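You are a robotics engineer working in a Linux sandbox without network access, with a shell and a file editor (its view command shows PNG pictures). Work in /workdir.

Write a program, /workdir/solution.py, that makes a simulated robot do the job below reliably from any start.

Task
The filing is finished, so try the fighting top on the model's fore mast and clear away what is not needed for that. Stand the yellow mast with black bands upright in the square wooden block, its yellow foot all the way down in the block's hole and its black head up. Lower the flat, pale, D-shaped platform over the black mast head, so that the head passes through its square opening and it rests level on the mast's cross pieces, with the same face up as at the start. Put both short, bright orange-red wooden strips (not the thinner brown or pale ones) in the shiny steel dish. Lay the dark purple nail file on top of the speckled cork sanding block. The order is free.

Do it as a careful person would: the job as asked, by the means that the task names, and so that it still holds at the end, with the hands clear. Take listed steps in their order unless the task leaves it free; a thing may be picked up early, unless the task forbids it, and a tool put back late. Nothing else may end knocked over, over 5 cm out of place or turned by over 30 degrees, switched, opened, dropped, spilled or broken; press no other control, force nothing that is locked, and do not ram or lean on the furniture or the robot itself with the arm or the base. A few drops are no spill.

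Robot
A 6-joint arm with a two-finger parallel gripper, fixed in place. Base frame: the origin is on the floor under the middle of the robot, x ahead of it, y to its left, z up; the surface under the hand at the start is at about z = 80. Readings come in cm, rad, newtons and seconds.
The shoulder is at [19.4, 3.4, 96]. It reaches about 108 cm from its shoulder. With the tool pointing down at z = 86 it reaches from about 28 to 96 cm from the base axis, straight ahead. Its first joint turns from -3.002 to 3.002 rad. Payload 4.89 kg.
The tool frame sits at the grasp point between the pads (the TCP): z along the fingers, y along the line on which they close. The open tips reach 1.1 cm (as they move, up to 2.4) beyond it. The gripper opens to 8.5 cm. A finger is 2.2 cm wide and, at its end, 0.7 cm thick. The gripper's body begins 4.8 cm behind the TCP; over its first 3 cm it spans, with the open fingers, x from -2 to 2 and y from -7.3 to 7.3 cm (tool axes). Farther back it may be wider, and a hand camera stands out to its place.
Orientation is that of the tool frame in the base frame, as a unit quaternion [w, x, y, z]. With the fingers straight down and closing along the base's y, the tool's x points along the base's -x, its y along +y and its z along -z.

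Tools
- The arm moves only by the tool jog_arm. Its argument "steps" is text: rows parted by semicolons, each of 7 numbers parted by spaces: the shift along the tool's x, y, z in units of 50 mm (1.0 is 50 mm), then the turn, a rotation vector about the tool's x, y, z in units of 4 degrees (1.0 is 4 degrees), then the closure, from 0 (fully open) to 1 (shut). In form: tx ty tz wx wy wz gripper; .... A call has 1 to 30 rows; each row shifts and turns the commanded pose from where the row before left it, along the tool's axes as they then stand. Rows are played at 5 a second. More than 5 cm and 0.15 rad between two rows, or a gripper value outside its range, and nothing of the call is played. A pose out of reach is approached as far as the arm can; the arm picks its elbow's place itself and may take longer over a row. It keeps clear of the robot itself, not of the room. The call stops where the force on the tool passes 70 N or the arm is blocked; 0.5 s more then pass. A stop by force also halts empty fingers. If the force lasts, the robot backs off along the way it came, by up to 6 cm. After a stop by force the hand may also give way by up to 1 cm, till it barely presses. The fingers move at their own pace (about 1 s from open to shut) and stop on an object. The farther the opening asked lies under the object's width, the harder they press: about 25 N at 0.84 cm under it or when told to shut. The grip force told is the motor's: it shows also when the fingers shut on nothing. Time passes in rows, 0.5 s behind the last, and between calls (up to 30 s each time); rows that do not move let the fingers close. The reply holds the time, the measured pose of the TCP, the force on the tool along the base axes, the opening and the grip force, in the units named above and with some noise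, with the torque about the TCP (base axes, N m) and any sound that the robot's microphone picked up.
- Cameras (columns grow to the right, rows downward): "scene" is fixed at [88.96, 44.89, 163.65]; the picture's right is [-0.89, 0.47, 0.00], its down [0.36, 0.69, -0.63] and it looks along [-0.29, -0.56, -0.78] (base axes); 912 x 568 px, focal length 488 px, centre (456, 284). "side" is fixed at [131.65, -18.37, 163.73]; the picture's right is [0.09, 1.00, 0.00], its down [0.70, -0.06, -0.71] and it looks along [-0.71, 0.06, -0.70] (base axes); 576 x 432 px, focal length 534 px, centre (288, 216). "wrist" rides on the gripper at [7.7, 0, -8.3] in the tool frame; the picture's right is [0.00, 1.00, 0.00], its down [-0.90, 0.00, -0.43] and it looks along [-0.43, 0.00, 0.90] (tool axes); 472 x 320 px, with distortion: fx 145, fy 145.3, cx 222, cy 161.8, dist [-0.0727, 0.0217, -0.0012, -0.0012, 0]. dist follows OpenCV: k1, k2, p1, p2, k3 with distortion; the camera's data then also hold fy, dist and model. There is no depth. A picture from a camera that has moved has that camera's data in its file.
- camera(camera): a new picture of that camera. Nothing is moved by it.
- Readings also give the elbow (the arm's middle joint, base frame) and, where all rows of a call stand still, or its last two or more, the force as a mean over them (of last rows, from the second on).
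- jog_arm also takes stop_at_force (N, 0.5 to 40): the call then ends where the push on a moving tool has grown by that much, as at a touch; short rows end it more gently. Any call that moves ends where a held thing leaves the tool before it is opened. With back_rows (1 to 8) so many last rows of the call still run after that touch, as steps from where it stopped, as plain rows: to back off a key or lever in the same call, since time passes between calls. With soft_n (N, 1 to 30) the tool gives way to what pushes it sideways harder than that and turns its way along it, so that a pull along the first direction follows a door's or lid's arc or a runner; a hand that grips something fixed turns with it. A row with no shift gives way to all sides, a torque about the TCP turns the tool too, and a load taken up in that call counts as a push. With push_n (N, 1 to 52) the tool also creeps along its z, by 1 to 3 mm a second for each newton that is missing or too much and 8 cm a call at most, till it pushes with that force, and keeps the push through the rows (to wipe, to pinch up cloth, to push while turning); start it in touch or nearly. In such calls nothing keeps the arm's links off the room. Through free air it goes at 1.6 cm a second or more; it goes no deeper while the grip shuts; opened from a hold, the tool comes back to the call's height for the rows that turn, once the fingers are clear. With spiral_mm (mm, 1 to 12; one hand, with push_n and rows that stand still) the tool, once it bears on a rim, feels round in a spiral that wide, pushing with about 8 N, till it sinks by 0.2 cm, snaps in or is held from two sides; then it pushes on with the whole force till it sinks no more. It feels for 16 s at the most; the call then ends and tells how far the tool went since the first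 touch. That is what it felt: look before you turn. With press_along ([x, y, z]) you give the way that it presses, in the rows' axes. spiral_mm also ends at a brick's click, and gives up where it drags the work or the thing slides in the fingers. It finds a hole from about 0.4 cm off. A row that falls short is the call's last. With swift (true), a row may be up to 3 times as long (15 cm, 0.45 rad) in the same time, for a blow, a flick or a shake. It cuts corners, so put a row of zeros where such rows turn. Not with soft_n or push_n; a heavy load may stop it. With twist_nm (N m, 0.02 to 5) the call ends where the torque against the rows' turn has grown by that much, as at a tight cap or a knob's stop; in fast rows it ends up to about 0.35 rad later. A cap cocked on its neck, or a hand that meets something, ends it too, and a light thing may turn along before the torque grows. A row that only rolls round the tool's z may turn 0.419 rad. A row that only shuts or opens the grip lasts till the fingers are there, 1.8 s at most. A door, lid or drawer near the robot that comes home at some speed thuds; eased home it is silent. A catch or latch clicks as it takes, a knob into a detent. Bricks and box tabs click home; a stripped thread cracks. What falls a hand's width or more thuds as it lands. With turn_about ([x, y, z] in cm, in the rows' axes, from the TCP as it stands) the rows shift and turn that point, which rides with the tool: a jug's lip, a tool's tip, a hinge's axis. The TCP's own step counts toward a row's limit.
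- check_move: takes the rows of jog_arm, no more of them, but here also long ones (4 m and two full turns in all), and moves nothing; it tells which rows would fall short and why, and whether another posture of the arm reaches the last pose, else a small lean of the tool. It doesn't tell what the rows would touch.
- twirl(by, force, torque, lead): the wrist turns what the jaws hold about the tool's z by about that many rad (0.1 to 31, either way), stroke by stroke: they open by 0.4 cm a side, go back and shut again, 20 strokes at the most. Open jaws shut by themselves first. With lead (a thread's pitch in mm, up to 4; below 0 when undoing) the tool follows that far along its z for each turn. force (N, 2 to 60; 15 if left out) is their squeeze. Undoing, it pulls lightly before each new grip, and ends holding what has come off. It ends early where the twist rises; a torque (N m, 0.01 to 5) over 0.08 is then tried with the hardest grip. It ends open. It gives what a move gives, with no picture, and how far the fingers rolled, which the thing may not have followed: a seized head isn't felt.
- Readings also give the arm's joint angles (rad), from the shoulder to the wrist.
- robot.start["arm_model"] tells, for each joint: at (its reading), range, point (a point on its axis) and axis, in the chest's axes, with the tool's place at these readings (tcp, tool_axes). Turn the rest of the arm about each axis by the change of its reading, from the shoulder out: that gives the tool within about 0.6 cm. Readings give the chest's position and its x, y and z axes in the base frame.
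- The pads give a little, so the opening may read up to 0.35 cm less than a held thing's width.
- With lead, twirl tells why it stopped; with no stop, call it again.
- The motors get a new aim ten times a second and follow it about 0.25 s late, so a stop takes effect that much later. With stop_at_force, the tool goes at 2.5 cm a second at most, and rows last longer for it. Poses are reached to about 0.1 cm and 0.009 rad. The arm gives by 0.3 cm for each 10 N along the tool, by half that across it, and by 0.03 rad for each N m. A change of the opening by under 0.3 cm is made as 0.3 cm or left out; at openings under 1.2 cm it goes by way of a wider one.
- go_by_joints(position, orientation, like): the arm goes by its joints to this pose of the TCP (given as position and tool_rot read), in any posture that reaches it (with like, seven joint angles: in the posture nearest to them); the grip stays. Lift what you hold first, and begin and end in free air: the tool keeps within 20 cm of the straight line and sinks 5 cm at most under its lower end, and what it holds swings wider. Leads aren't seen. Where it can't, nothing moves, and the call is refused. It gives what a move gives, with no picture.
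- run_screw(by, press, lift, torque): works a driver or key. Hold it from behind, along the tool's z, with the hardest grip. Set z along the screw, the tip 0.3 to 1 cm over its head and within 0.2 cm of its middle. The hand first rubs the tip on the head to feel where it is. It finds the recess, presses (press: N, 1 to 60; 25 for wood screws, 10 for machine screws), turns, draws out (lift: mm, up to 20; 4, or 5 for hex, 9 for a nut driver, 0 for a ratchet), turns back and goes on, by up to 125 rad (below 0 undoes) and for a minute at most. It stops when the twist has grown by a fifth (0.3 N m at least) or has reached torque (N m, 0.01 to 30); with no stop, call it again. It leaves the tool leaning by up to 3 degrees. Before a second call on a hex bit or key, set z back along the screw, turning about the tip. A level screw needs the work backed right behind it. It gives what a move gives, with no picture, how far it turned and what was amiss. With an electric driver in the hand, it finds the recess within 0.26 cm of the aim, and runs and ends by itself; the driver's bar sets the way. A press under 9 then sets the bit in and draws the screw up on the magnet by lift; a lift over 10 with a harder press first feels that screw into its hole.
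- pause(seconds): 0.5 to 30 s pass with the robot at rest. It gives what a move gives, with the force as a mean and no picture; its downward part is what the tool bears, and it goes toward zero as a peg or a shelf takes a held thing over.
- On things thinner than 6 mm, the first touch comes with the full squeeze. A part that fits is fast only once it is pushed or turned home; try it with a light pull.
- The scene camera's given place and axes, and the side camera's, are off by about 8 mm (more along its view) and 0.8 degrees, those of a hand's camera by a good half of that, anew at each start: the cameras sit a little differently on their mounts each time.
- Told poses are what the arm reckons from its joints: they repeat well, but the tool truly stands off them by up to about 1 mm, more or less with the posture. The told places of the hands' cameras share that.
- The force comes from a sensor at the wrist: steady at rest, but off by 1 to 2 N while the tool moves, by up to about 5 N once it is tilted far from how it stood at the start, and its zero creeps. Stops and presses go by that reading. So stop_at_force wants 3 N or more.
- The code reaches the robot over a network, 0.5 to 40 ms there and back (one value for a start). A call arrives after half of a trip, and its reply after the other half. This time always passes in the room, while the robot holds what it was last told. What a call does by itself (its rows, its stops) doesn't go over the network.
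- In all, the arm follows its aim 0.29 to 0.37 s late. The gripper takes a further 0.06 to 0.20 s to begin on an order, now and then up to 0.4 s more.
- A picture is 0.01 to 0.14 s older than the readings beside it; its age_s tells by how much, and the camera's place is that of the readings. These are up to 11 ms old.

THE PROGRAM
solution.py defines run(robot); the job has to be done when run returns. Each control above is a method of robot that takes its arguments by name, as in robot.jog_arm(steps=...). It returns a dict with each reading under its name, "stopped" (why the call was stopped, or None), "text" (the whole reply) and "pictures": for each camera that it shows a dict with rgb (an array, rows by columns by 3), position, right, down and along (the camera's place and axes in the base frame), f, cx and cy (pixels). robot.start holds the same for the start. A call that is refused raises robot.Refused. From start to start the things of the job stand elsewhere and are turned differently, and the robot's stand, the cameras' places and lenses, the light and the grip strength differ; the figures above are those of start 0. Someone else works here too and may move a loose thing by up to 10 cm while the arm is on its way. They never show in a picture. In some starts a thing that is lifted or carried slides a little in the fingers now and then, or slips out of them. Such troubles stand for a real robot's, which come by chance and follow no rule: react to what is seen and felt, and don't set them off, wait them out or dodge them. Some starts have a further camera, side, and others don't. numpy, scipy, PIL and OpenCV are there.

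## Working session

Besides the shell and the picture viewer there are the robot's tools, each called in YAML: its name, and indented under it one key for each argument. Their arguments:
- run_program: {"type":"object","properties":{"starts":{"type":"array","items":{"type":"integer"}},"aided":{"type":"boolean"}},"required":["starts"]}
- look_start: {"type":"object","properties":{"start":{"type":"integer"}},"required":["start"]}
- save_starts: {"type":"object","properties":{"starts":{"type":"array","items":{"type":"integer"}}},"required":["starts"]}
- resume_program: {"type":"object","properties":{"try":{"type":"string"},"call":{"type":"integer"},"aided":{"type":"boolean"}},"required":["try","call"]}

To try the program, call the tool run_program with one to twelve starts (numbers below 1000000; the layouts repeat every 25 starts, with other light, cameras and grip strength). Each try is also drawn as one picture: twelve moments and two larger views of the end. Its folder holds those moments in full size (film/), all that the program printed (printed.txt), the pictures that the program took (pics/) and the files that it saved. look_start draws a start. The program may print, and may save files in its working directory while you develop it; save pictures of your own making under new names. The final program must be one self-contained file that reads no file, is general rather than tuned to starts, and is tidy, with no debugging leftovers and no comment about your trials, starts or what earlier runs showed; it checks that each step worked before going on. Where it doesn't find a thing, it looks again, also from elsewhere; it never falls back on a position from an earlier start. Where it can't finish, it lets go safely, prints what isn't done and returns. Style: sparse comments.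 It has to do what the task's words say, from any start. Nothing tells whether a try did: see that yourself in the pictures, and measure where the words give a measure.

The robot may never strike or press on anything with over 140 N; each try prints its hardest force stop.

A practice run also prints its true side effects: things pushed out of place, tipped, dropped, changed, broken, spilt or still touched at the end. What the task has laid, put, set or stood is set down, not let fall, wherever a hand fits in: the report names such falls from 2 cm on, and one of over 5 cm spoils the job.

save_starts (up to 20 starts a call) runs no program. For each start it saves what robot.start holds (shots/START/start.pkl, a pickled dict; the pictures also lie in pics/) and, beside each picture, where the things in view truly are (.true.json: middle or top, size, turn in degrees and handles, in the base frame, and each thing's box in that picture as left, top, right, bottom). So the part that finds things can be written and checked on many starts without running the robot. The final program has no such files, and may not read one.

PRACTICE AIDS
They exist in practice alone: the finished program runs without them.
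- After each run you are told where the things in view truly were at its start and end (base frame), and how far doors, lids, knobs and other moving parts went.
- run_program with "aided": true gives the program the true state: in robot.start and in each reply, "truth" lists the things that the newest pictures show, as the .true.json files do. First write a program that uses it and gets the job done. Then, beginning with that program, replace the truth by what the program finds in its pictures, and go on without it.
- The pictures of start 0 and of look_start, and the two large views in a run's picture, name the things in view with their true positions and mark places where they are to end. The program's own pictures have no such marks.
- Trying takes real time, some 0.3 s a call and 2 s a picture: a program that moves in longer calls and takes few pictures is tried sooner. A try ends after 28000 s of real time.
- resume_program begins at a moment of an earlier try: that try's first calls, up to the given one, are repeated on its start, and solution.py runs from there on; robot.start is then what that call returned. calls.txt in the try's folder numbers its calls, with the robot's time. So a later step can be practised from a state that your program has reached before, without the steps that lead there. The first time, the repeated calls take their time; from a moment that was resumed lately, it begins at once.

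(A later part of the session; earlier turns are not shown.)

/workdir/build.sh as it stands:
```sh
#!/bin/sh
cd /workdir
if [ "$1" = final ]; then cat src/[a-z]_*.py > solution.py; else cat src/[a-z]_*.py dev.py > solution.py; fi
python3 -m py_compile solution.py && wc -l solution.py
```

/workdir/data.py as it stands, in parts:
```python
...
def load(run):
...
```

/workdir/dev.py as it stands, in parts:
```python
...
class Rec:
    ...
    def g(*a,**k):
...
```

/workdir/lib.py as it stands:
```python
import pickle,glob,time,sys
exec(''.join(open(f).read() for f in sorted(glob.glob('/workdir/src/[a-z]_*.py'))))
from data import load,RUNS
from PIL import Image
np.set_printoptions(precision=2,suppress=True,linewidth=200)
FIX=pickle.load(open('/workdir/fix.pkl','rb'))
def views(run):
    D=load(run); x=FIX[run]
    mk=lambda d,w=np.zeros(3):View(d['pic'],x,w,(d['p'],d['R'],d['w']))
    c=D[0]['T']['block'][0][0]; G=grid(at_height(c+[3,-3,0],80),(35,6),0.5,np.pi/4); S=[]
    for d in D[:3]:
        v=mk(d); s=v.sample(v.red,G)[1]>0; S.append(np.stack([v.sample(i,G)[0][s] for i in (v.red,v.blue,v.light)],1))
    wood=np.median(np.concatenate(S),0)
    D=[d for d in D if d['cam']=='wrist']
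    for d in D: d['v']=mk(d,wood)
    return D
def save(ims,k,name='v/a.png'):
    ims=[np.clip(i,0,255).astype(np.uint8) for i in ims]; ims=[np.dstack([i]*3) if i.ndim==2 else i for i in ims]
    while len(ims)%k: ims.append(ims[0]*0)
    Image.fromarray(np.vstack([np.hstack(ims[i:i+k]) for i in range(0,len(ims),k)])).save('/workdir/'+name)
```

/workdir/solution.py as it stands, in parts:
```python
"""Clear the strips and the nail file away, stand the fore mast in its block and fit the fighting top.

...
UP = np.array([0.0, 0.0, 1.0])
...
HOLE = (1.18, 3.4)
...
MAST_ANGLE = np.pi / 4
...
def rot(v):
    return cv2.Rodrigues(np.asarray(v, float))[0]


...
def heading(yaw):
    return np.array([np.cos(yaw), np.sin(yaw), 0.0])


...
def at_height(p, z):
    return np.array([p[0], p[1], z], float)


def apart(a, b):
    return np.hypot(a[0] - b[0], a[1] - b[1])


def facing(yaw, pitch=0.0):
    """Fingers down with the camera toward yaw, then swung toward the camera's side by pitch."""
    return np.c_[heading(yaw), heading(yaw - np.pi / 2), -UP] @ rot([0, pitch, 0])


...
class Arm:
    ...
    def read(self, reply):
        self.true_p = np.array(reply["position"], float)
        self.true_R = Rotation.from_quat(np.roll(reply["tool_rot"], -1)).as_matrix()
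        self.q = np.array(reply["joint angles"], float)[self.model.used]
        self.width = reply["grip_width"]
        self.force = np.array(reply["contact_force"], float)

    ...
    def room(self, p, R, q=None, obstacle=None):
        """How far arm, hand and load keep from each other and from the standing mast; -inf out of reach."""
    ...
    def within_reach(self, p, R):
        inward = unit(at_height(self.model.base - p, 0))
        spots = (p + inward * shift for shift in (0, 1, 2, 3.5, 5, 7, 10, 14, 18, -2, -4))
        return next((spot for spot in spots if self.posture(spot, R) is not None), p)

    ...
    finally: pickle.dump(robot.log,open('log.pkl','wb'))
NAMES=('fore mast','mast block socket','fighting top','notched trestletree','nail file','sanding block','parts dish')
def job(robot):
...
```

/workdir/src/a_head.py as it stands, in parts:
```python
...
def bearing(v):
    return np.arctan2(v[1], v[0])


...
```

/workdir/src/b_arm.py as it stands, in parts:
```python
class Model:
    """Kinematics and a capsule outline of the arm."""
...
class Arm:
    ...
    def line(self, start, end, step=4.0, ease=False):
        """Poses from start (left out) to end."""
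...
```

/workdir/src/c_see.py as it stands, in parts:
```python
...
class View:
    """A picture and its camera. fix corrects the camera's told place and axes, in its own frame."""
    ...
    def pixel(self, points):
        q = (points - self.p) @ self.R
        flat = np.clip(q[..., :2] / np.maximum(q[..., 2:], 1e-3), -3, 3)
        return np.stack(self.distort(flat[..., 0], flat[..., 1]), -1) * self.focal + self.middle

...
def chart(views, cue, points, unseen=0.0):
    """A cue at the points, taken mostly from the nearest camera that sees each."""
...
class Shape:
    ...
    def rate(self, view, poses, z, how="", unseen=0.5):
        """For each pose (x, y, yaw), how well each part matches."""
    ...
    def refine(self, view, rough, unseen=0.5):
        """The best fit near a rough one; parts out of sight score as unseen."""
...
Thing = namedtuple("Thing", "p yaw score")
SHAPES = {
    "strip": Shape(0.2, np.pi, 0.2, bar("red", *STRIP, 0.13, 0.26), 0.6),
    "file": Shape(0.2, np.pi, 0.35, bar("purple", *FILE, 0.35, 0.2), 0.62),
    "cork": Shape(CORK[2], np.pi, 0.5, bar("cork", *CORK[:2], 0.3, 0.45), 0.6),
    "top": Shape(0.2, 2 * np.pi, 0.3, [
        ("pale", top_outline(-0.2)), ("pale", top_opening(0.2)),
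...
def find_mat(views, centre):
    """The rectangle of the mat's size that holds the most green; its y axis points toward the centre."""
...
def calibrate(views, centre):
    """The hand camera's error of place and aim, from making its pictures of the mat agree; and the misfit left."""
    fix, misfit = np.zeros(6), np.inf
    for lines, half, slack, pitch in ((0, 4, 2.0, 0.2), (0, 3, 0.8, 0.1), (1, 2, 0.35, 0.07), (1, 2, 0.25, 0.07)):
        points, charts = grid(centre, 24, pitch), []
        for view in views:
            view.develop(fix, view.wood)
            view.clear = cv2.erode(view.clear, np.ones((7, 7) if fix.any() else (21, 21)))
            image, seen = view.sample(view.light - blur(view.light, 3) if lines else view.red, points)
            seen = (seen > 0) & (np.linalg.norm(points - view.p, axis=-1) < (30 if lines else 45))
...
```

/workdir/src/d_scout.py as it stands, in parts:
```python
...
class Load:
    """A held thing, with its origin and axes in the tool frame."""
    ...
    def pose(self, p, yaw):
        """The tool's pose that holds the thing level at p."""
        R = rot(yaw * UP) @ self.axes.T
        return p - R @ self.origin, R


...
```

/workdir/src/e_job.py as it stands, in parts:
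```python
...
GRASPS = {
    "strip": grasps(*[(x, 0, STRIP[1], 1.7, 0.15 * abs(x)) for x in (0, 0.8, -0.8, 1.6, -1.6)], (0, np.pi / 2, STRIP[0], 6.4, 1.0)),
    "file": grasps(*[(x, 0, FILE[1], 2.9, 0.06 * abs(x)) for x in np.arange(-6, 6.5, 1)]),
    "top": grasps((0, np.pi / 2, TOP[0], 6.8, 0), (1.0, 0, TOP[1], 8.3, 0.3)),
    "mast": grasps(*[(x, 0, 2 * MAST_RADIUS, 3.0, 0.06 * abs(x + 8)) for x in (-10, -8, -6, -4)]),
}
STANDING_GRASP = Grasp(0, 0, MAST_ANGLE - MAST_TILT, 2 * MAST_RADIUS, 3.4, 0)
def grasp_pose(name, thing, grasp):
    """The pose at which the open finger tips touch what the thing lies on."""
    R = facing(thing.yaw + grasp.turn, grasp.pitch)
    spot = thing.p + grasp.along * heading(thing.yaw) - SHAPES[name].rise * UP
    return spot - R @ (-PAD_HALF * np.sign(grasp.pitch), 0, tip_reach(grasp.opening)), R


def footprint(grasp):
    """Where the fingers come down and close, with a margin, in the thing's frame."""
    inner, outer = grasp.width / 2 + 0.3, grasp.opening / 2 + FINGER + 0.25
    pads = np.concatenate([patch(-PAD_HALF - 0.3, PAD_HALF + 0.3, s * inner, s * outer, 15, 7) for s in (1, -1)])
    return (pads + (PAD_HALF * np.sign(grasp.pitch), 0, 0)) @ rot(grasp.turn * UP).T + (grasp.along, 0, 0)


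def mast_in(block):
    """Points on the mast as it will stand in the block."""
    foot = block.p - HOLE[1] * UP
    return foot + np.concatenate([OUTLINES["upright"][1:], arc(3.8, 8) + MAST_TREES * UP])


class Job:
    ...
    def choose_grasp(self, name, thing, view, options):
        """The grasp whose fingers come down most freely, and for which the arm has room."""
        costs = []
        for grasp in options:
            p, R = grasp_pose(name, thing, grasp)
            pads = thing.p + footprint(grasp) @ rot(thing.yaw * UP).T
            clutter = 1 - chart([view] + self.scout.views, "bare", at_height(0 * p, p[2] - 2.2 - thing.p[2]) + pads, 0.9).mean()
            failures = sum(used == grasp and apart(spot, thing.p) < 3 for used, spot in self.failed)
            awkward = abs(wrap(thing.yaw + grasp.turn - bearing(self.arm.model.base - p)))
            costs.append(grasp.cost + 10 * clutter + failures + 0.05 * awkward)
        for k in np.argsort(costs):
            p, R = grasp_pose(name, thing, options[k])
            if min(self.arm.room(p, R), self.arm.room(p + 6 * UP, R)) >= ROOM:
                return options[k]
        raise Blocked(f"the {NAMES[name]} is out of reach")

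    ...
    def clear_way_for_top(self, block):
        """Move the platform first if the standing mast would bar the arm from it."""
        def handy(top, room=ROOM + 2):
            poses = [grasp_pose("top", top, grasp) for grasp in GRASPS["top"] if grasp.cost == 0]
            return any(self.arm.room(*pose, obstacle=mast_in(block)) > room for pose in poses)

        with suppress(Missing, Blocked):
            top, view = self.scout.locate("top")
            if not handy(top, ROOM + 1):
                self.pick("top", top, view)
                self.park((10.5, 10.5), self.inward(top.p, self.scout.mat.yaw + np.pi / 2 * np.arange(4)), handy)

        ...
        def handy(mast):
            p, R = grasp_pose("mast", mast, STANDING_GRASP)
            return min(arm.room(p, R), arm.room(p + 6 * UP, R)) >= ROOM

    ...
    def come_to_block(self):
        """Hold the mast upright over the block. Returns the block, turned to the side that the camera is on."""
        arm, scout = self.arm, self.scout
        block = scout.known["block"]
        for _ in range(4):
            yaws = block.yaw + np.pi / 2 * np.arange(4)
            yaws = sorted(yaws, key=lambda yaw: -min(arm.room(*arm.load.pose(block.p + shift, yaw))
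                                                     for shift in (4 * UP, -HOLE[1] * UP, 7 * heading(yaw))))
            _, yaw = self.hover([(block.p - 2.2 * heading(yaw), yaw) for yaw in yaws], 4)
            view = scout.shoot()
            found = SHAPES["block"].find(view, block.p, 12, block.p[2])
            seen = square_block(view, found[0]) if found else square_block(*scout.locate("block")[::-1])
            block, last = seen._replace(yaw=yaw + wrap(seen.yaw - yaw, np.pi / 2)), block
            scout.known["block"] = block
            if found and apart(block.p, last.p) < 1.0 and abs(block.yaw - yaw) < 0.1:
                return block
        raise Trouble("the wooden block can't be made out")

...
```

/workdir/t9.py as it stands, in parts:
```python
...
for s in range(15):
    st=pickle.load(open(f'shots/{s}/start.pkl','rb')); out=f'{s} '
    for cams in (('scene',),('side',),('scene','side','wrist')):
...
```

```bash
cd /workdir && python3 - <<'EOF'
s=open('src/c_see.py').read().rstrip('\n')+'\n'; open('src/c_see.py','w').write(s)
s=open('src/e_job.py').read()
s=s.replace('''            pads = thing.p + footprint(grasp) @ rot(thing.yaw * UP).T
            clutter = 1 - chart([view] + self.scout.views, "bare", at_height(0 * p, p[2] - 2.2 - thing.p[2]) + pads, 0.9).mean()
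''','''            pads = thing.p - SHAPES[name].rise * UP + footprint(grasp) @ rot(thing.yaw * UP).T
            clutter = 1 - chart([view] + self.scout.views, "bare", pads, 0.9).mean()
''')
open('src/e_job.py','w').write(s)
EOF
./build.sh; python3 -m pyflakes solution.py 2>&1 | head
cat > t11.py <<'EOF'
from lib import *
import json
class Fake:
    def __init__(s,st): s.start=st
for s in range(15):
    st=pickle.load(open(f'shots/{s}/start.pkl','rb')); T={}
    for f in glob.glob(f'shots/{s}/pics/*.true.json'):
        for t in json.load(open(f))['things']: T.setdefault(t['name'],t)
    P=lambda n:np.array(T[n].get('centre',T[n].get('top')))
    job=Job(Fake(st)); a=job.arm; sc=job.scout
    sc.mat=find_mat([View(st['pictures']['scene'])],a.model.base)
    out=f'{s} looks '
    for al,to,h,turn,pit in BENCH_LOOKS+MAT_LOOKS:
        spot=sc.mat.p+rot(sc.mat.yaw*UP)@(al,to,h); R=facing(sc.mat.yaw+np.pi/2+turn,pit); w=a.within_reach(spot,R); out+=f'{apart(w,spot):.0f}/{a.room(w,R):.0f} '
    block=Thing(at_height(P('mast block socket'),84.2),np.radians(45),1)
    top=Thing(P('fighting top'),np.radians(T['fighting top']['yaw']),1)
    out+=' top '+str([round(a.room(*grasp_pose('top',top,g),obstacle=mast_in(block)),1) for g in GRASPS['top'] if g.cost==0]).replace('np.float64','')
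    m=Thing(at_height(P('fore mast')+7.32*heading(np.pi/4),80+SHAPES['mast'].rise),np.pi/4,1)
    p,R=grasp_pose('mast',m,STANDING_GRASP); out+=f' mast {a.room(p,R):.0f}'
    l=Load('mast',R.T@(m.p-p),R.T@rot(m.yaw*UP)); a.load=Load('upright',l.points[0],facing(0,-MAST_ANGLE).T)
    out+=' up '+str([round(float(min(a.room(*a.load.pose(block.p+sh,y)) for sh in (4*UP,-3.4*UP,7*heading(y)))),1) for y in np.radians([45,135,225,315])])
    print(out)
print(a.load.origin)
EOF
python3 t11.py
```

```text
1408 solution.py
python3.13: No module named pyflakes
0 looks 2/17 0/14 0/10 0/12 3/14 0/21 0/11 0/13  top [(0.2), (0.2)] mast 24 up [1.6, -inf, 10.3, -inf]
1 looks 0/17 0/14 0/10 0/12 2/14 0/20 0/11 0/13  top [(3.7), (3.7)] mast 24 up [1.6, -inf, 10.3, -inf]
2 looks 1/17 0/14 0/10 0/12 2/14 0/21 0/11 0/14  top [(3.7), (3.7)] mast 24 up [1.6, -inf, 10.3, -inf]
3 looks 0/17 0/13 0/9 0/12 1/13 0/20 0/11 0/13  top [-inf, (4.5)] mast 24 up [3.5, 14.0, 10.2, -inf]
4 looks 0/17 0/14 0/10 0/12 0/14 0/20 0/11 0/14  top [(4.5), (4.5)] mast 24 up [1.0, -inf, 9.7, -inf]
5 looks 3/17 0/14 0/10 0/12 5/14 0/21 0/11 1/13  top [(1.2), (1.2)] mast 24 up [0.8, 12.8, 11.6, -inf]
6 looks 0/18 0/14 0/10 0/12 0/14 0/21 0/11 0/14  top [(4.5), (4.5)] mast 24 up [1.0, -inf, 9.8, -inf]
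7 looks 0/17 0/14 0/10 0/12 0/14 0/20 0/11 0/14  top [-inf, (-1.8)] mast 24 up [1.6, -inf, 10.3, -inf]
8 looks 0/17 0/14 0/10 0/12 1/14 0/21 0/11 0/14  top [(3.7), (3.7)] mast 24 up [1.6, -inf, 10.3, -inf]
9 looks 0/18 0/15 0/10 0/12 0/14 0/21 0/11 0/14  top [(3.4), (3.4)] mast 24 up [-0.3, -inf, 10.5, -inf]
10 looks 10/18 0/15 0/11 0/13 7/14 0/21 0/10 2/14  top [(-0.4), (-0.4)] mast 24 up [0.2, -inf, 11.1, -inf]
11 looks 2/17 0/14 0/10 0/12 4/14 0/21 0/11 0/14  top [(2.2), (2.2)] mast 24 up [0.2, -inf, 11.1, -inf]
12 looks 0/17 0/14 0/10 0/12 2/14 0/21 0/11 0/14  top [(4.1), (4.1)] mast 24 up [1.6, -inf, 10.3, -inf]
13 looks 0/17 0/13 0/9 0/12 0/13 0/20 0/11 0/13  top [-inf, (5.6)] mast 24 up [2.7, -inf, 9.2, -inf]
14 looks 0/18 0/14 0/10 0/12 0/14 0/21 0/11 0/14  top [(3.5), (3.5)] mast 24 up [1.0, -inf, 9.8, -inf]
[4.89 0.   6.64]
```

```bash
cd /workdir && python3 - <<'EOF'
s=open('src/e_job.py').read()
s=s.replace('''        block = scout.known["block"]
        for _ in range(4):
            yaws = block.yaw + np.pi / 2 * np.arange(4)
            yaws = sorted(yaws, key=lambda yaw: -min(arm.room(*arm.load.pose(block.p + shift, yaw))
                                                     for shift in (4 * UP, -HOLE[1] * UP, 7 * heading(yaw))))
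''','''        block = scout.known["block"]

        def merit(yaw):
            room = min(arm.room(*arm.load.pose(block.p + shift, yaw)) for shift in (4 * UP, -HOLE[1] * UP, 7 * heading(yaw)))
            return min(room, 2 * ROOM) - abs(np.cos(yaw - bearing(arm.model.base - block.p)))

        for _ in range(4):
            yaws = sorted(block.yaw + np.pi / 2 * np.arange(4), key=merit, reverse=True)
''')
s=s.replace('if not handy(top, ROOM + 1):','if not handy(top, ROOM):').replace('def handy(top, room=ROOM + 2):','def handy(top, room=2 * ROOM):')
open('src/e_job.py','w').write(s)
EOF
./build.sh
```

```text
1411 solution.py
```

run_program:
  starts: [0]
  aided: true

```text
start 0: the program ran to its end; ended at 392 s after 232 calls; force stops 0; side effects: serving crank was changed; picture: runs/009_start0/film.png
truly, at the start (base frame, cm): fore mast middle [61.7, -4.8, 81.8], turned 45.0 degrees; mast block socket top [42.4, -28.3, 80.8], turned -135.0 degrees; fighting top middle [77.9, -46.0, 80.5], turned -72.0 degrees; mast crosstrees top [55.0, -11.5, 82.6], turned 45.0 degrees; notched trestletree middle [59.5, -48.6, 80.5], turned 111.0 degrees; parts dish top [24.3, -40.9, 81.0], turned -16.0 degrees; notched trestletree middle [64.4, -47.5, 80.5], turned -95.0 degrees; nail file middle [80.0, -23.5, 80.5], turned -57.0 degrees; sanding block middle [86.6, 16.2, 81.5], turned 33.0 degrees; drill switch middle [48.4, -70.0, 97.7], turned to -12.0 degrees (shut -12.0, open 12.0); steel parts dish middle [24.3, -40.9, 81.5], turned -16.0 degrees; drill feed lever middle [45.4, -76.2, 102.1], turned to -0.0 degrees (shut 0.0, open 60.0); cotton rag middle [38.3, -59.3, 80.1], its own corners [[36.8, -50.1, 80.1], [36.8, -50.2, 80.3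], [47.2, -61.0, 80.2], [47.2, -60.8, 80.1]], 52% lying open; drill quill middle [49.5, -73.5, 95.1], slid to -0.0 (shut 0.0, open 3.0); mast holding block middle [42.4, -28.3, 82.1], turned -135.0 degrees; drill chuck middle [49.5, -73.5, 89.9], turned to 0.0 degrees (shut 0.0, open 360.0)
truly, at the end (base frame, cm): fore mast middle [42.4, -28.3, 95.5], turned -135.0 degrees; mast block socket top [42.4, -28.3, 80.8], turned -135.0 degrees; fighting top middle [42.6, -28.1, 105.2], turned -134.0 degrees; mast crosstrees top [42.4, -28.3, 105.0], turned -135.0 degrees; notched trestletree middle [23.1, -41.2, 81.1], turned 110.0 degrees; parts dish top [24.3, -40.9, 81.0], turned -16.0 degrees; notched trestletree middle [25.4, -40.5, 81.1], turned -70.0 degrees; nail file middle [86.4, 16.4, 83.2], turned 29.0 degrees; sanding block middle [86.6, 16.2, 81.5], turned 33.0 degrees; mast holding block middle [42.4, -28.3, 82.1], turned -135.0 degrees; steel parts dish middle [24.3, -40.9, 81.5], turned -16.0 degrees; walnut batten middle [69.2, -28.5, 80.4], turned -174.0 degrees; empty zip bag middle [69.1, -36.5, 80.4], its own corners [[72.8, -29.6, 80.4], [60.7, -35.3, 80.4], [64.6, -43.7, 80.4], [76.8, -37.9, 80.4]], 100% lying open; drill switch middle [48.4, -70.0, 97.7], turned to -12.0 degrees (shut -12.0, open 12.0)
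truly, parts that move: drill switch turns from -12 (shut) to 12 (open) degrees: -12 at the start, -12 to -12 on the way, -12 at the end; drill feed lever turns from 0 (shut) to 60 (open) degrees: -0 at the start, -0 to -0 on the way, -0 at the end; drill quill slides from 0 (shut) to 30 (open) mm: -0 at the start, -0 to -0 on the way, -0 at the end; drill chuck turns from 0 (shut) to 360 (open) degrees: 0 at the start, 0 to 0 on the way, 0 at the end; serving bobbin slides from 0 (shut) to 130 (open) mm: 0 at the start, 0 to 0 on the way, 0 at the end; vice knob turns from 0 (shut) to 2160 (open) degrees: 0 at the start, 0 to 0 on the way, 0 at the end; serving lay shaft turns from 0 (shut) to 360 (open) degrees: 19.9 at the start, 19.9 to 22.5 on the way, 22.5 at the end; serving crank turns from 0 (shut) to 360 (open) degrees: -19.9 at the start, -22.5 to -19.9 on the way, -22.5 at the end
Done.
```

```bash
cd /workdir && grep -v "^ *\.\(jog\|pic\)" runs/009_start0/dbg.txt | cut -c1-190; python3 - <<'EOF'
import json,glob
for s in range(15):
    for f in sorted(glob.glob(f'/workdir/shots/{s}/pics/*.true.json')):
        t=[x for x in json.load(open(f))['things'] if 'serving' in x['name']]
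        if t: print(s,[(x['name'][8:],x.get('centre'),x.get('now')) for x in t]); break
EOF
```

```text
= find_mat  [ 83.74 -37.52  80.3 ] 46.0 s0.72
> sweep  #0 t0
= sweep  (, , , )
> sweep  #10 t19
= sweep  (, , )
= calibrate  ([-0.09 -0.17  1.16  0.01  0.    0.  ], 0.017)
 = leads dish [ 24. -41.] 0.86 | [118. -19.] 0.50 | [97. -1.] 0.50 | [49.  7.] 0.50 | [38. -7.] 0.50
 = inspect dish ([ 24.33 -40.93  82.9 ] 0.0 s0.90 ERR [ 0.03 -0.03] 16.0, )
= strips_cleared  False
> clear_strip  #19 t42
 = leads strip [ 60. -49.] 0.86 | [ 64. -47.] 0.80 | [105.  -5.] 0.52
 = inspect strip ([ 59.55 -48.65  80.5 ] 110.9 s0.87 ERR [-0.07 -0.03] -0.1, )
 > pick strip #21 t46
  = choose_grasp strip Grasp[0.  0.  0.  0.5 1.7 0. ]
  = confirm strip [ 59.52 -48.69  80.5 ] 109.9 s0.98 ERR [-0.09  0.01] -1.1
  ~held strip err [0.02 0.01 0.08] tilt 0 yaw 114.0
 = inspect dish ([ 24.3  -40.93  82.9 ] 0.0 s0.97 ERR [ 0.   -0.03] 16.0, )
  ~held strip err [-0.07 -0.02  0.09] tilt 1 yaw 110.0
 = confirm dish [ 24.22 -40.71  82.9 ] 0.0 s0.73 ERR [-0.08  0.19] 16.0
 > set_down  #34 t64
  ~MOVED strip [ 23.1 -41.2  81.1] 110.0 0
 = inspect dish ([ 24.33 -40.93  82.9 ] 0.0 s0.91 ERR [ 0.03 -0.03] 16.0, )
= strips_cleared  False
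> clear_strip  #42 t77
 = leads strip [ 60. -49.] 0.86 | [ 64. -47.] 0.80 | [105.  -5.] 0.52
 = inspect strip ([ 64.36 -47.53  80.5 ] 84.5 s0.82 ERR [-0.03  0.04] -0.5, )
 > pick strip #46 t83
  = choose_grasp strip Grasp[0.  0.  0.  0.5 1.7 0. ]
  = confirm strip [ 64.33 -47.53  80.5 ] 85.0 s0.93 ERR [-0.04  0.07] 0.0
  ~held strip err [-0.02  0.04  0.03] tilt 1 yaw -66.0
 = inspect dish ([ 24.3 -40.9  82.9] 0.0 s0.91 ERR [0. 0.] 16.0, )
  ~held strip err [ 0.18 -0.03  0.07] tilt 1 yaw -70.0
 = confirm dish [ 24.33 -40.9   82.9 ] 0.0 s0.87 ERR [0.03 0.  ] 16.0
 > set_down  #59 t102
  ~MOVED strip [ 25.4 -40.5  81.1] -70.0 0
 = inspect dish ([ 24.37 -40.93  82.9 ] 0.0 s0.85 ERR [ 0.07 -0.03] 16.0, )
= strips_cleared  True
 = leads cork [87. 16.] 0.87 | [ 43. -29.] 0.56 | [ 24. -72.] 0.56 | [ 42. -28.] 0.53 | [ 17. -63.] 0.50
 = inspect cork ([86.53 16.19 83.  ] 32.8 s0.92 ERR [-0.06  0.03] -0.2, )
= file_laid  False
> lay_file  #70 t122
 = leads file [ 80. -23.] 0.97 | [ 80. -24.] 0.97 | [ 83. -28.] 0.47 | [ 77. -19.] 0.46 | [ 81. -26.] 0.35
 = inspect file ([ 80.01 -23.45  80.5 ] 123.2 s0.95 ERR [ 0.04 -0.04] 0.2, )
 > pick file #72 t126
  = choose_grasp file Grasp[-3.    0.    0.    1.9   2.9   0.18]
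  = confirm file [ 80.01 -23.57  80.5 ] 123.4 s0.98 ERR [-0.06  0.03] 0.4
  ~held file err [ 0.08  0.05 -0.01] tilt 0 yaw 11.0
 = inspect cork ([86.53 16.51 83.  ] 29.3 s0.64 ERR [0.09 0.3 ] -3.7, )
  ~held file err [ 0.   -0.05  0.02] tilt 0 yaw 29.0
 = confirm cork [86.67 16.28 83.  ] 32.0 s0.88 ERR [0.1  0.03] -1.0
 > set_down  #85 t147
  ~MOVED file [86.4 16.4 83.2] 29.0 0
 = inspect cork None
 = leads cork [87. 16.] 0.87 | [ 43. -29.] 0.56 | [ 24. -72.] 0.56 | [ 42. -28.] 0.53 | [ 17. -63.] 0.50
 = inspect cork None
 = inspect cork None
 > sweep  #97 t164
 = sweep  (, , , )
 = leads cork [87. 16.] 0.72 | [ 23. -76.] 0.53 | [86. 15.] 0.52 | [ 27. -73.] 0.51 | [ 42. -28.] 0.50
 = inspect cork ([86.61 16.31 83.  ] 34.6 s0.61 ERR [0.07 0.08] 1.6, )
= file_laid  True
= mast_stands  False
> stand_mast  #110 t185
 = leads block [ 42. -28.] 0.90 | [ 41. -34.] 0.53 | [ 38. -30.] 0.51 | [ 54. -13.] 0.50 | [ 93. -58.] 0.50
 = inspect block ([ 42.42 -28.3   84.2 ] 0.0 s0.95 ERR [0.02 0.  ] -45.0, )
 = leads top [ 78. -46.] 0.76 | [67. 27.] 0.56 | [42. -2.] 0.56 | [ 17. -35.] 0.54 | [ 22. -32.] 0.53
 = inspect top ([ 77.93 -45.96  80.5 ] 287.7 s0.90 ERR [-0.03  0.04] -0.3, )
 > pick top #114 t196
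  = choose_grasp top Grasp[0.   4.71 0.   5.7  6.8  0.  ]
   ~MOVED top [ 75.  -50.1  80.5] -73.0 0
  !! confirm Trouble the platform is not where it was
= mast_stands  False
> stand_mast  #119 t203
 = inspect block ([ 42.42 -28.28  84.2 ] 0.0 s0.96 ERR [0.02 0.02] -45.0, )
 = inspect top ([ 74.92 -50.09  80.5 ] 286.5 s0.92 ERR [-0.03 -0.07] -0.5, )
 > pick top #125 t212
  = choose_grasp top Grasp[0.   4.71 0.   5.7  6.8  0.  ]
  = confirm top [ 74.96 -50.02  80.5 ] 286.9 s0.78 ERR [-0.09 -0.01] -0.1
 > park  #134 t226
  > set_down  #135 t230
 > take_mast  #140 t237
  = leads mast [67.  1.] 0.85 | [67.  1.] 0.85 | [67.  1.] 0.85
   ~MOVED top [ 68.2 -52.2  80.5] -134.0 0
  = inspect mast None
  > sweep  #142 t242
  = sweep  (, , , )
  = leads mast [67.  1.] 0.84 | [67.  1.] 0.84 | [67.  1.] 0.84 | [ 24. -76.] 0.50
  = inspect mast None
  = inspect mast None
 !! take_mast Missing the mast was not found
= mast_stands  False
> stand_mast  #157 t268
 = inspect block ([ 42.41 -28.27  84.2 ] 0.0 s0.95 ERR [0.01 0.03] -45.0, )
 = inspect top ([ 68.16 -52.21  80.5 ] 226.1 s0.89 ERR [ 0.04 -0.02] 0.1, )
 > take_mast  #161 t275
  = leads mast [67.  1.] 0.84 | [67.  1.] 0.84 | [67.  1.] 0.84 | [ 24. -76.] 0.50
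  = inspect mast ([66.83  0.36 81.17] 45.1 s0.73 ERR [-0.04  0.02] 0.1, )
  > pick mast #163 t280
   = choose_grasp mast Grasp[0.   0.   0.7  1.08 3.4  0.  ]
   = confirm mast [67.01  0.62 81.17] 44.8 s0.90 ERR [0.27 0.08] -0.2
  ~held mast err [-0.24  0.01 -0.23] tilt 0 yaw -135.0
 = come_to_block  [ 42.36 -28.24  84.2 ] 225.1 s0.98 ERR [-0.02 -0.07] 0.1
  ~held mast err [-0.35  0.02 -0.18] tilt 0 yaw -135.0
  = foot_on_block  [ 44.01 -26.59  84.2 ]
 = sight_foot  [ 42.39 -28.2   84.2 ] 225.1 s0.98 ERR [-0.07 -0.08] 0.1
 > feel_for_hole  #178 t309
 = feel_for_hole  True
 > seat_mast  #184 t317
  ~MOVED mast [ 42.5 -28.1  95.6] -135.0 1
  = band_shift  (-0.050, 0.580)
  = band_shift  (-0.030, 0.579)
 = top_fitted  False
 = find_head  [ 42.61 -28.08 109.8 ] 0.0 s0.98 ERR [0.01 0.02] -45.0
= mast_stands  True
= top_fitted  False
> fit_top  #193 t332
 = inspect top ([ 68.16 -52.18  80.5 ] 226.5 s0.94 ERR [ 0.02 -0.04] 0.5, )
 > pick top #195 t336
  = choose_grasp top Grasp[0.   4.71 0.   5.7  6.8  0.  ]
  = confirm top [ 68.23 -52.22  80.5 ] 225.7 s0.78 ERR [-0.    0.03] -0.3
  ~held top err [ 0.01 -0.    0.04] tilt 0 yaw -134.0
 = find_head  [ 42.58 -28.05 109.8 ] 0.0 s0.95 ERR [-0.02  0.05] -45.0
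 > set_down  #207 t352
 ~MOVED top [ 42.6 -28.1 105.2] -134.0 0
= top_fitted  True
 = inspect dish ([ 24.33 -40.93  82.9 ] 0.0 s0.85 ERR [ 0.03 -0.03] 16.0, )
= strips_cleared  True
 = inspect cork ([86.55 16.28 83.  ] 34.5 s0.62 ERR [0.01 0.09] 1.5, )
= file_laid  True
 = top_fitted  True
= mast_stands  True
= top_fitted  True
END t 392.1 calls 232 cpu 23
```

View /workdir/runs/009_start0/film.png

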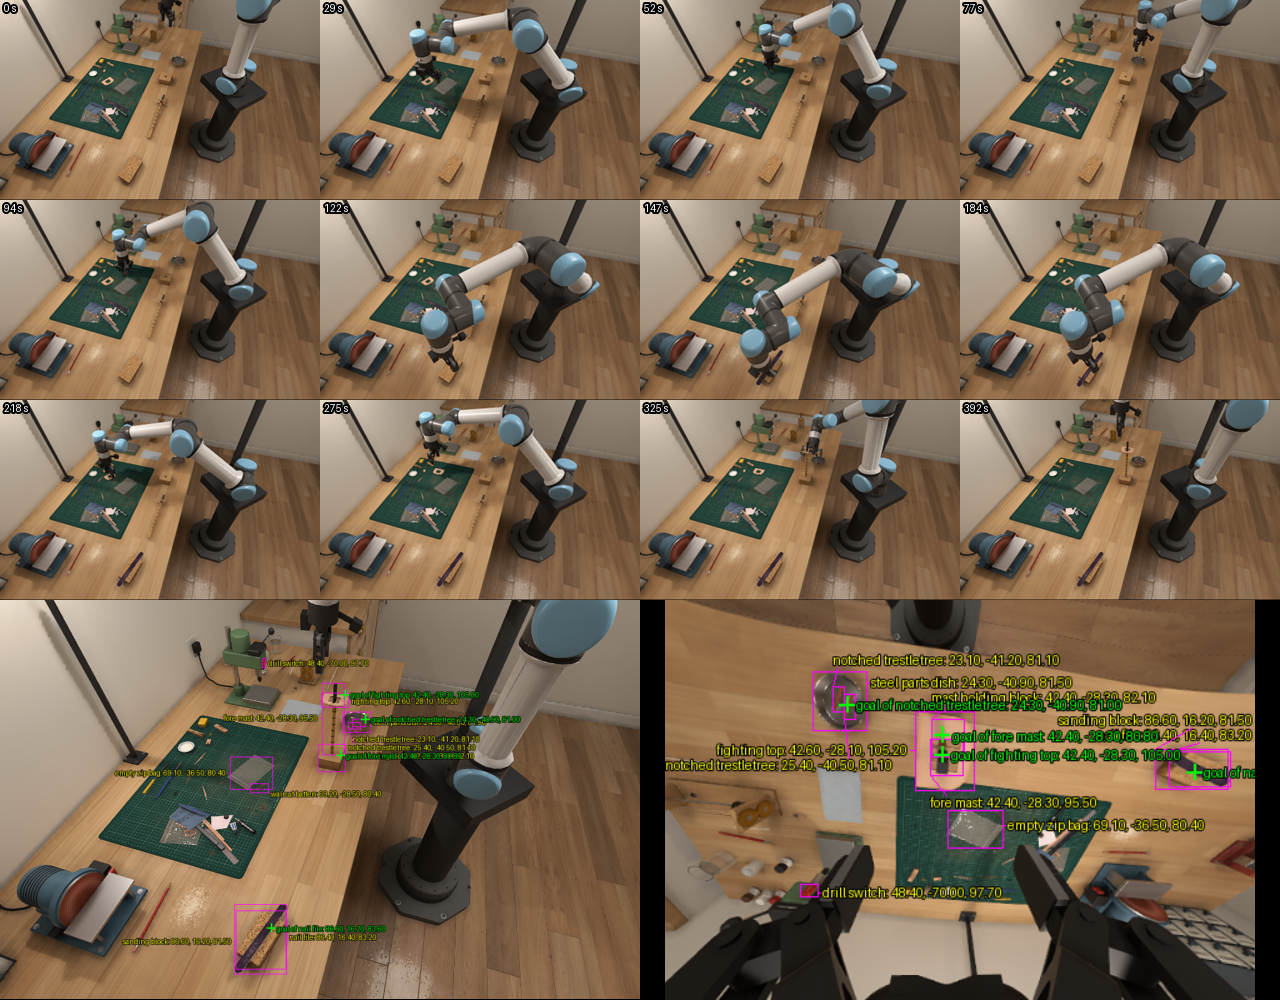

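```bash
cd /workdir && awk '/leads mast .*24\. -76/{c++} c==1{print; n++} n>12{exit}' runs/009_start0/dbg.txt | cut -c1-150; cat > lib2.py <<'EOF'
import pickle,glob,time,sys
exec(''.join(open(f).read() for f in sorted(glob.glob('/workdir/src/[a-z]_*.py'))))
from data import load
from PIL import Image
np.set_printoptions(precision=2,suppress=True,linewidth=200)
def views(run):
    D=load(run); fix,wood,mat=pickle.load(open(f'/workdir/runs/{run}/cal.pkl','rb'))
    for i,d in enumerate(D): d['i']=i; d['v']=View(d['pic'],fix,wood,(d['p'],d['R'],d['w']))
    return D
def save(ims,k,name='v/a.png'):
    ims=[np.clip(i,0,255).astype(np.uint8) for i in ims]; ims=[np.dstack([i]*3) if i.ndim==2 else i for i in ims]
    while len(ims)%k: ims.append(ims[0]*0)
    Image.fromarray(np.vstack([np.hstack(ims[i:i+k]) for i in range(0,len(ims),k)])).save('/workdir/'+name)
def true(d,name):
    p,a,_=d['T'][name][0]
    if name=='mast': p=p+heading(a)*7.32
    return Thing(at_height(p,(80.3 if name in('strip','file','top') else 80)+SHAPES[name].rise),a,1)
def marks(name,v,t): return SHAPES[name].rate(v,np.array([[*t.p[:2],t.yaw]]),t.p[2]).ravel()
EOF
cat > t12.py <<'EOF'
from lib2 import *
D=views('009_start0'); ims=[]
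for d in D:
    for name,cues in (('cork',('purple','cork','dark')),('mast',('yellow','black','dark'))):
        if d['tag'].endswith('inspect '+name):
            t=SHAPES[name].refine(d['v'],true(d,name)); print(d['i'],d['tag'],d['p'],marks(name,d['v'],t))
            if name=='mast' or len(ims)<6: ims+=[d['v'].rgb,np.dstack([d['v'].cue(c) for c in cues])*255*d['v'].clear[...,None]]
save(ims[2:12],4)
EOF
python3 t12.py
```

```text
  = leads mast [67.  1.] 0.84 | [67.  1.] 0.84 | [67.  1.] 0.84 | [ 24. -76.] 0.50
   .jog 153 13  t 260.1 [67.16, 0.79, 92.06] F [0.3, -0.6, -0.2] w 6.55 
   .pic 47
  = inspect mast None
   .jog 155 26  t 266.8 [25.15, -75.55, 91.73] F [27.5, 32.6, -3.1] w 7.08 
   .pic 48
  = inspect mast None
 !! take_mast Missing the mast was not found
.jog 157 1  t 267.9 [23.91, -76.58, 92.12] F [0.2, 0.2, -0.5] w 8.51 
= mast_stands  False
> stand_mast  #157 t268
  .jog 158 16  t 271.7 [42.47, -28.39, 95.12] F [-0.2, -0.1, -0.5] w 8.51 
  .pic 49
20 file_laid/inspect cork [86.55 16.15 93.77] [0.92 0.98 0.97 0.98 0.98]
23 lay_file/inspect cork [85.03 23.16 93.89] [0.94 0.67 0.94 0.97 0.98]
25 file_laid/inspect cork [86.39 16.57 94.03] [0.87 0.98 0.93 0.58 0.98]
26 file_laid/inspect cork [86.52 16.15 94.03] [0.88 0.98 0.93 0.46 0.98]
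27 file_laid/inspect cork [ 43.18 -28.83  94.04] [0.5 0.5 0.5 0.5 0.5]
33 file_laid/inspect cork [86.84 16.54 94.  ] [0.88 0.98 0.95 0.61 0.98]
41 stand_mast/take_mast/inspect mast [67.15  0.78 92.08] [0.96 0.94 0.97 0.71]
47 stand_mast/take_mast/inspect mast [67.16  0.79 92.06] [0.96 0.93 0.98 0.78]
48 stand_mast/take_mast/inspect mast [ 25.15 -75.55  91.73] [0.5 0.5 0.5 0.5]
51 stand_mast/take_mast/inspect mast [67.26  0.71 92.07] [0.96 0.94 0.98 0.73]
62 file_laid/inspect cork [86.69 16.21 93.95] [0.87 0.98 0.98 0.62 0.98]
```

View /workdir/v/a.png

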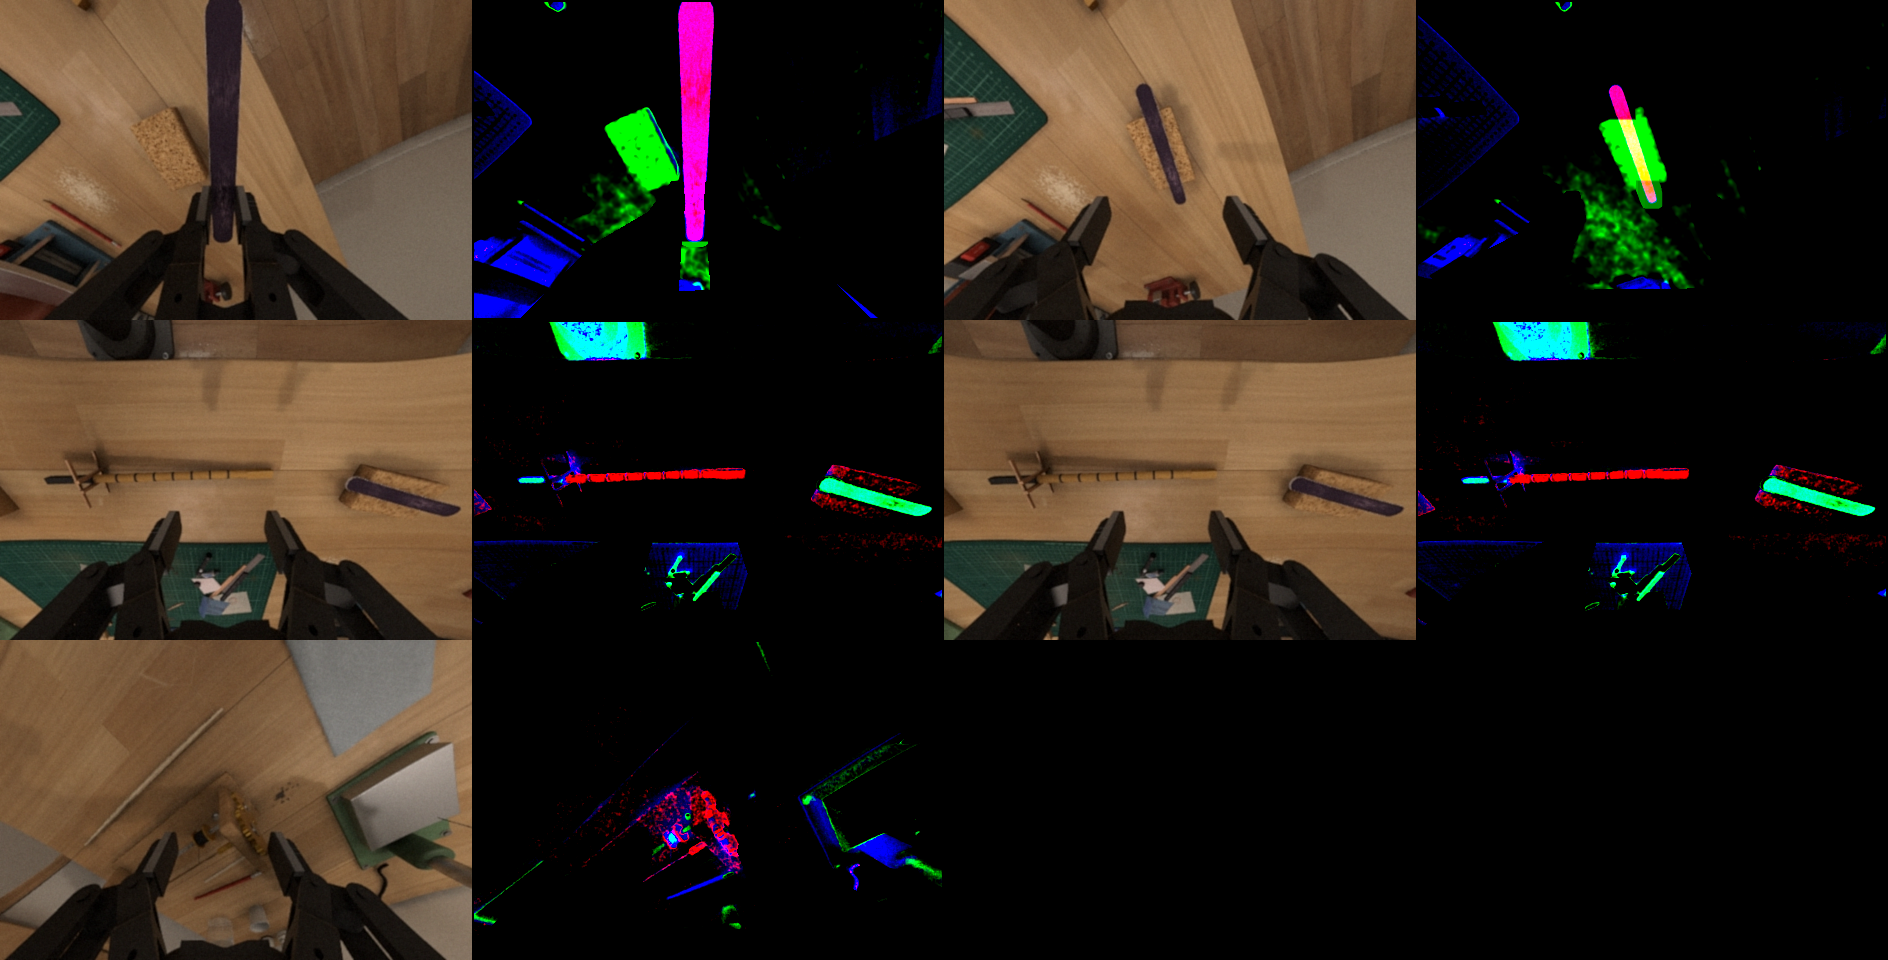

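```bash
cd /workdir && cat > t13.py <<'EOF'
from lib2 import *
ims=[]
BOX=[((-57,-44),(-22,4),28),((-76,-62),(4,24),13),((36,60),(-18,6),18)]
for s,cam in ((1,'scene'),(2,'scene'),(7,'scene'),(8,'scene'),(10,'scene'),(6,'scene')):
    st=pickle.load(open(f'shots/{s}/start.pkl','rb'))
    m=find_mat([View(st['pictures'][c]) for c in (cam,)],Model(st).base); v=View(st['pictures'][cam]); im=np.ascontiguousarray(v.rgb.astype(np.uint8))
    for us,vs,h in BOX:
        C=np.array(list(itertools.product(us,vs,(0,h))),float); P=v.pixel(m.p+C@rot(m.yaw*UP).T).round().astype(int)
        for i,j in itertools.combinations(range(8),2):
            if (C[i]!=C[j]).sum()==1: cv2.line(im,tuple(P[i].tolist()),tuple(P[j].tolist()),(255,0,255),1)
    ims.append(cv2.resize(im,(638,398),interpolation=cv2.INTER_AREA))
save(ims,3)
EOF
python3 t13.py
```

```text
(no output)
```

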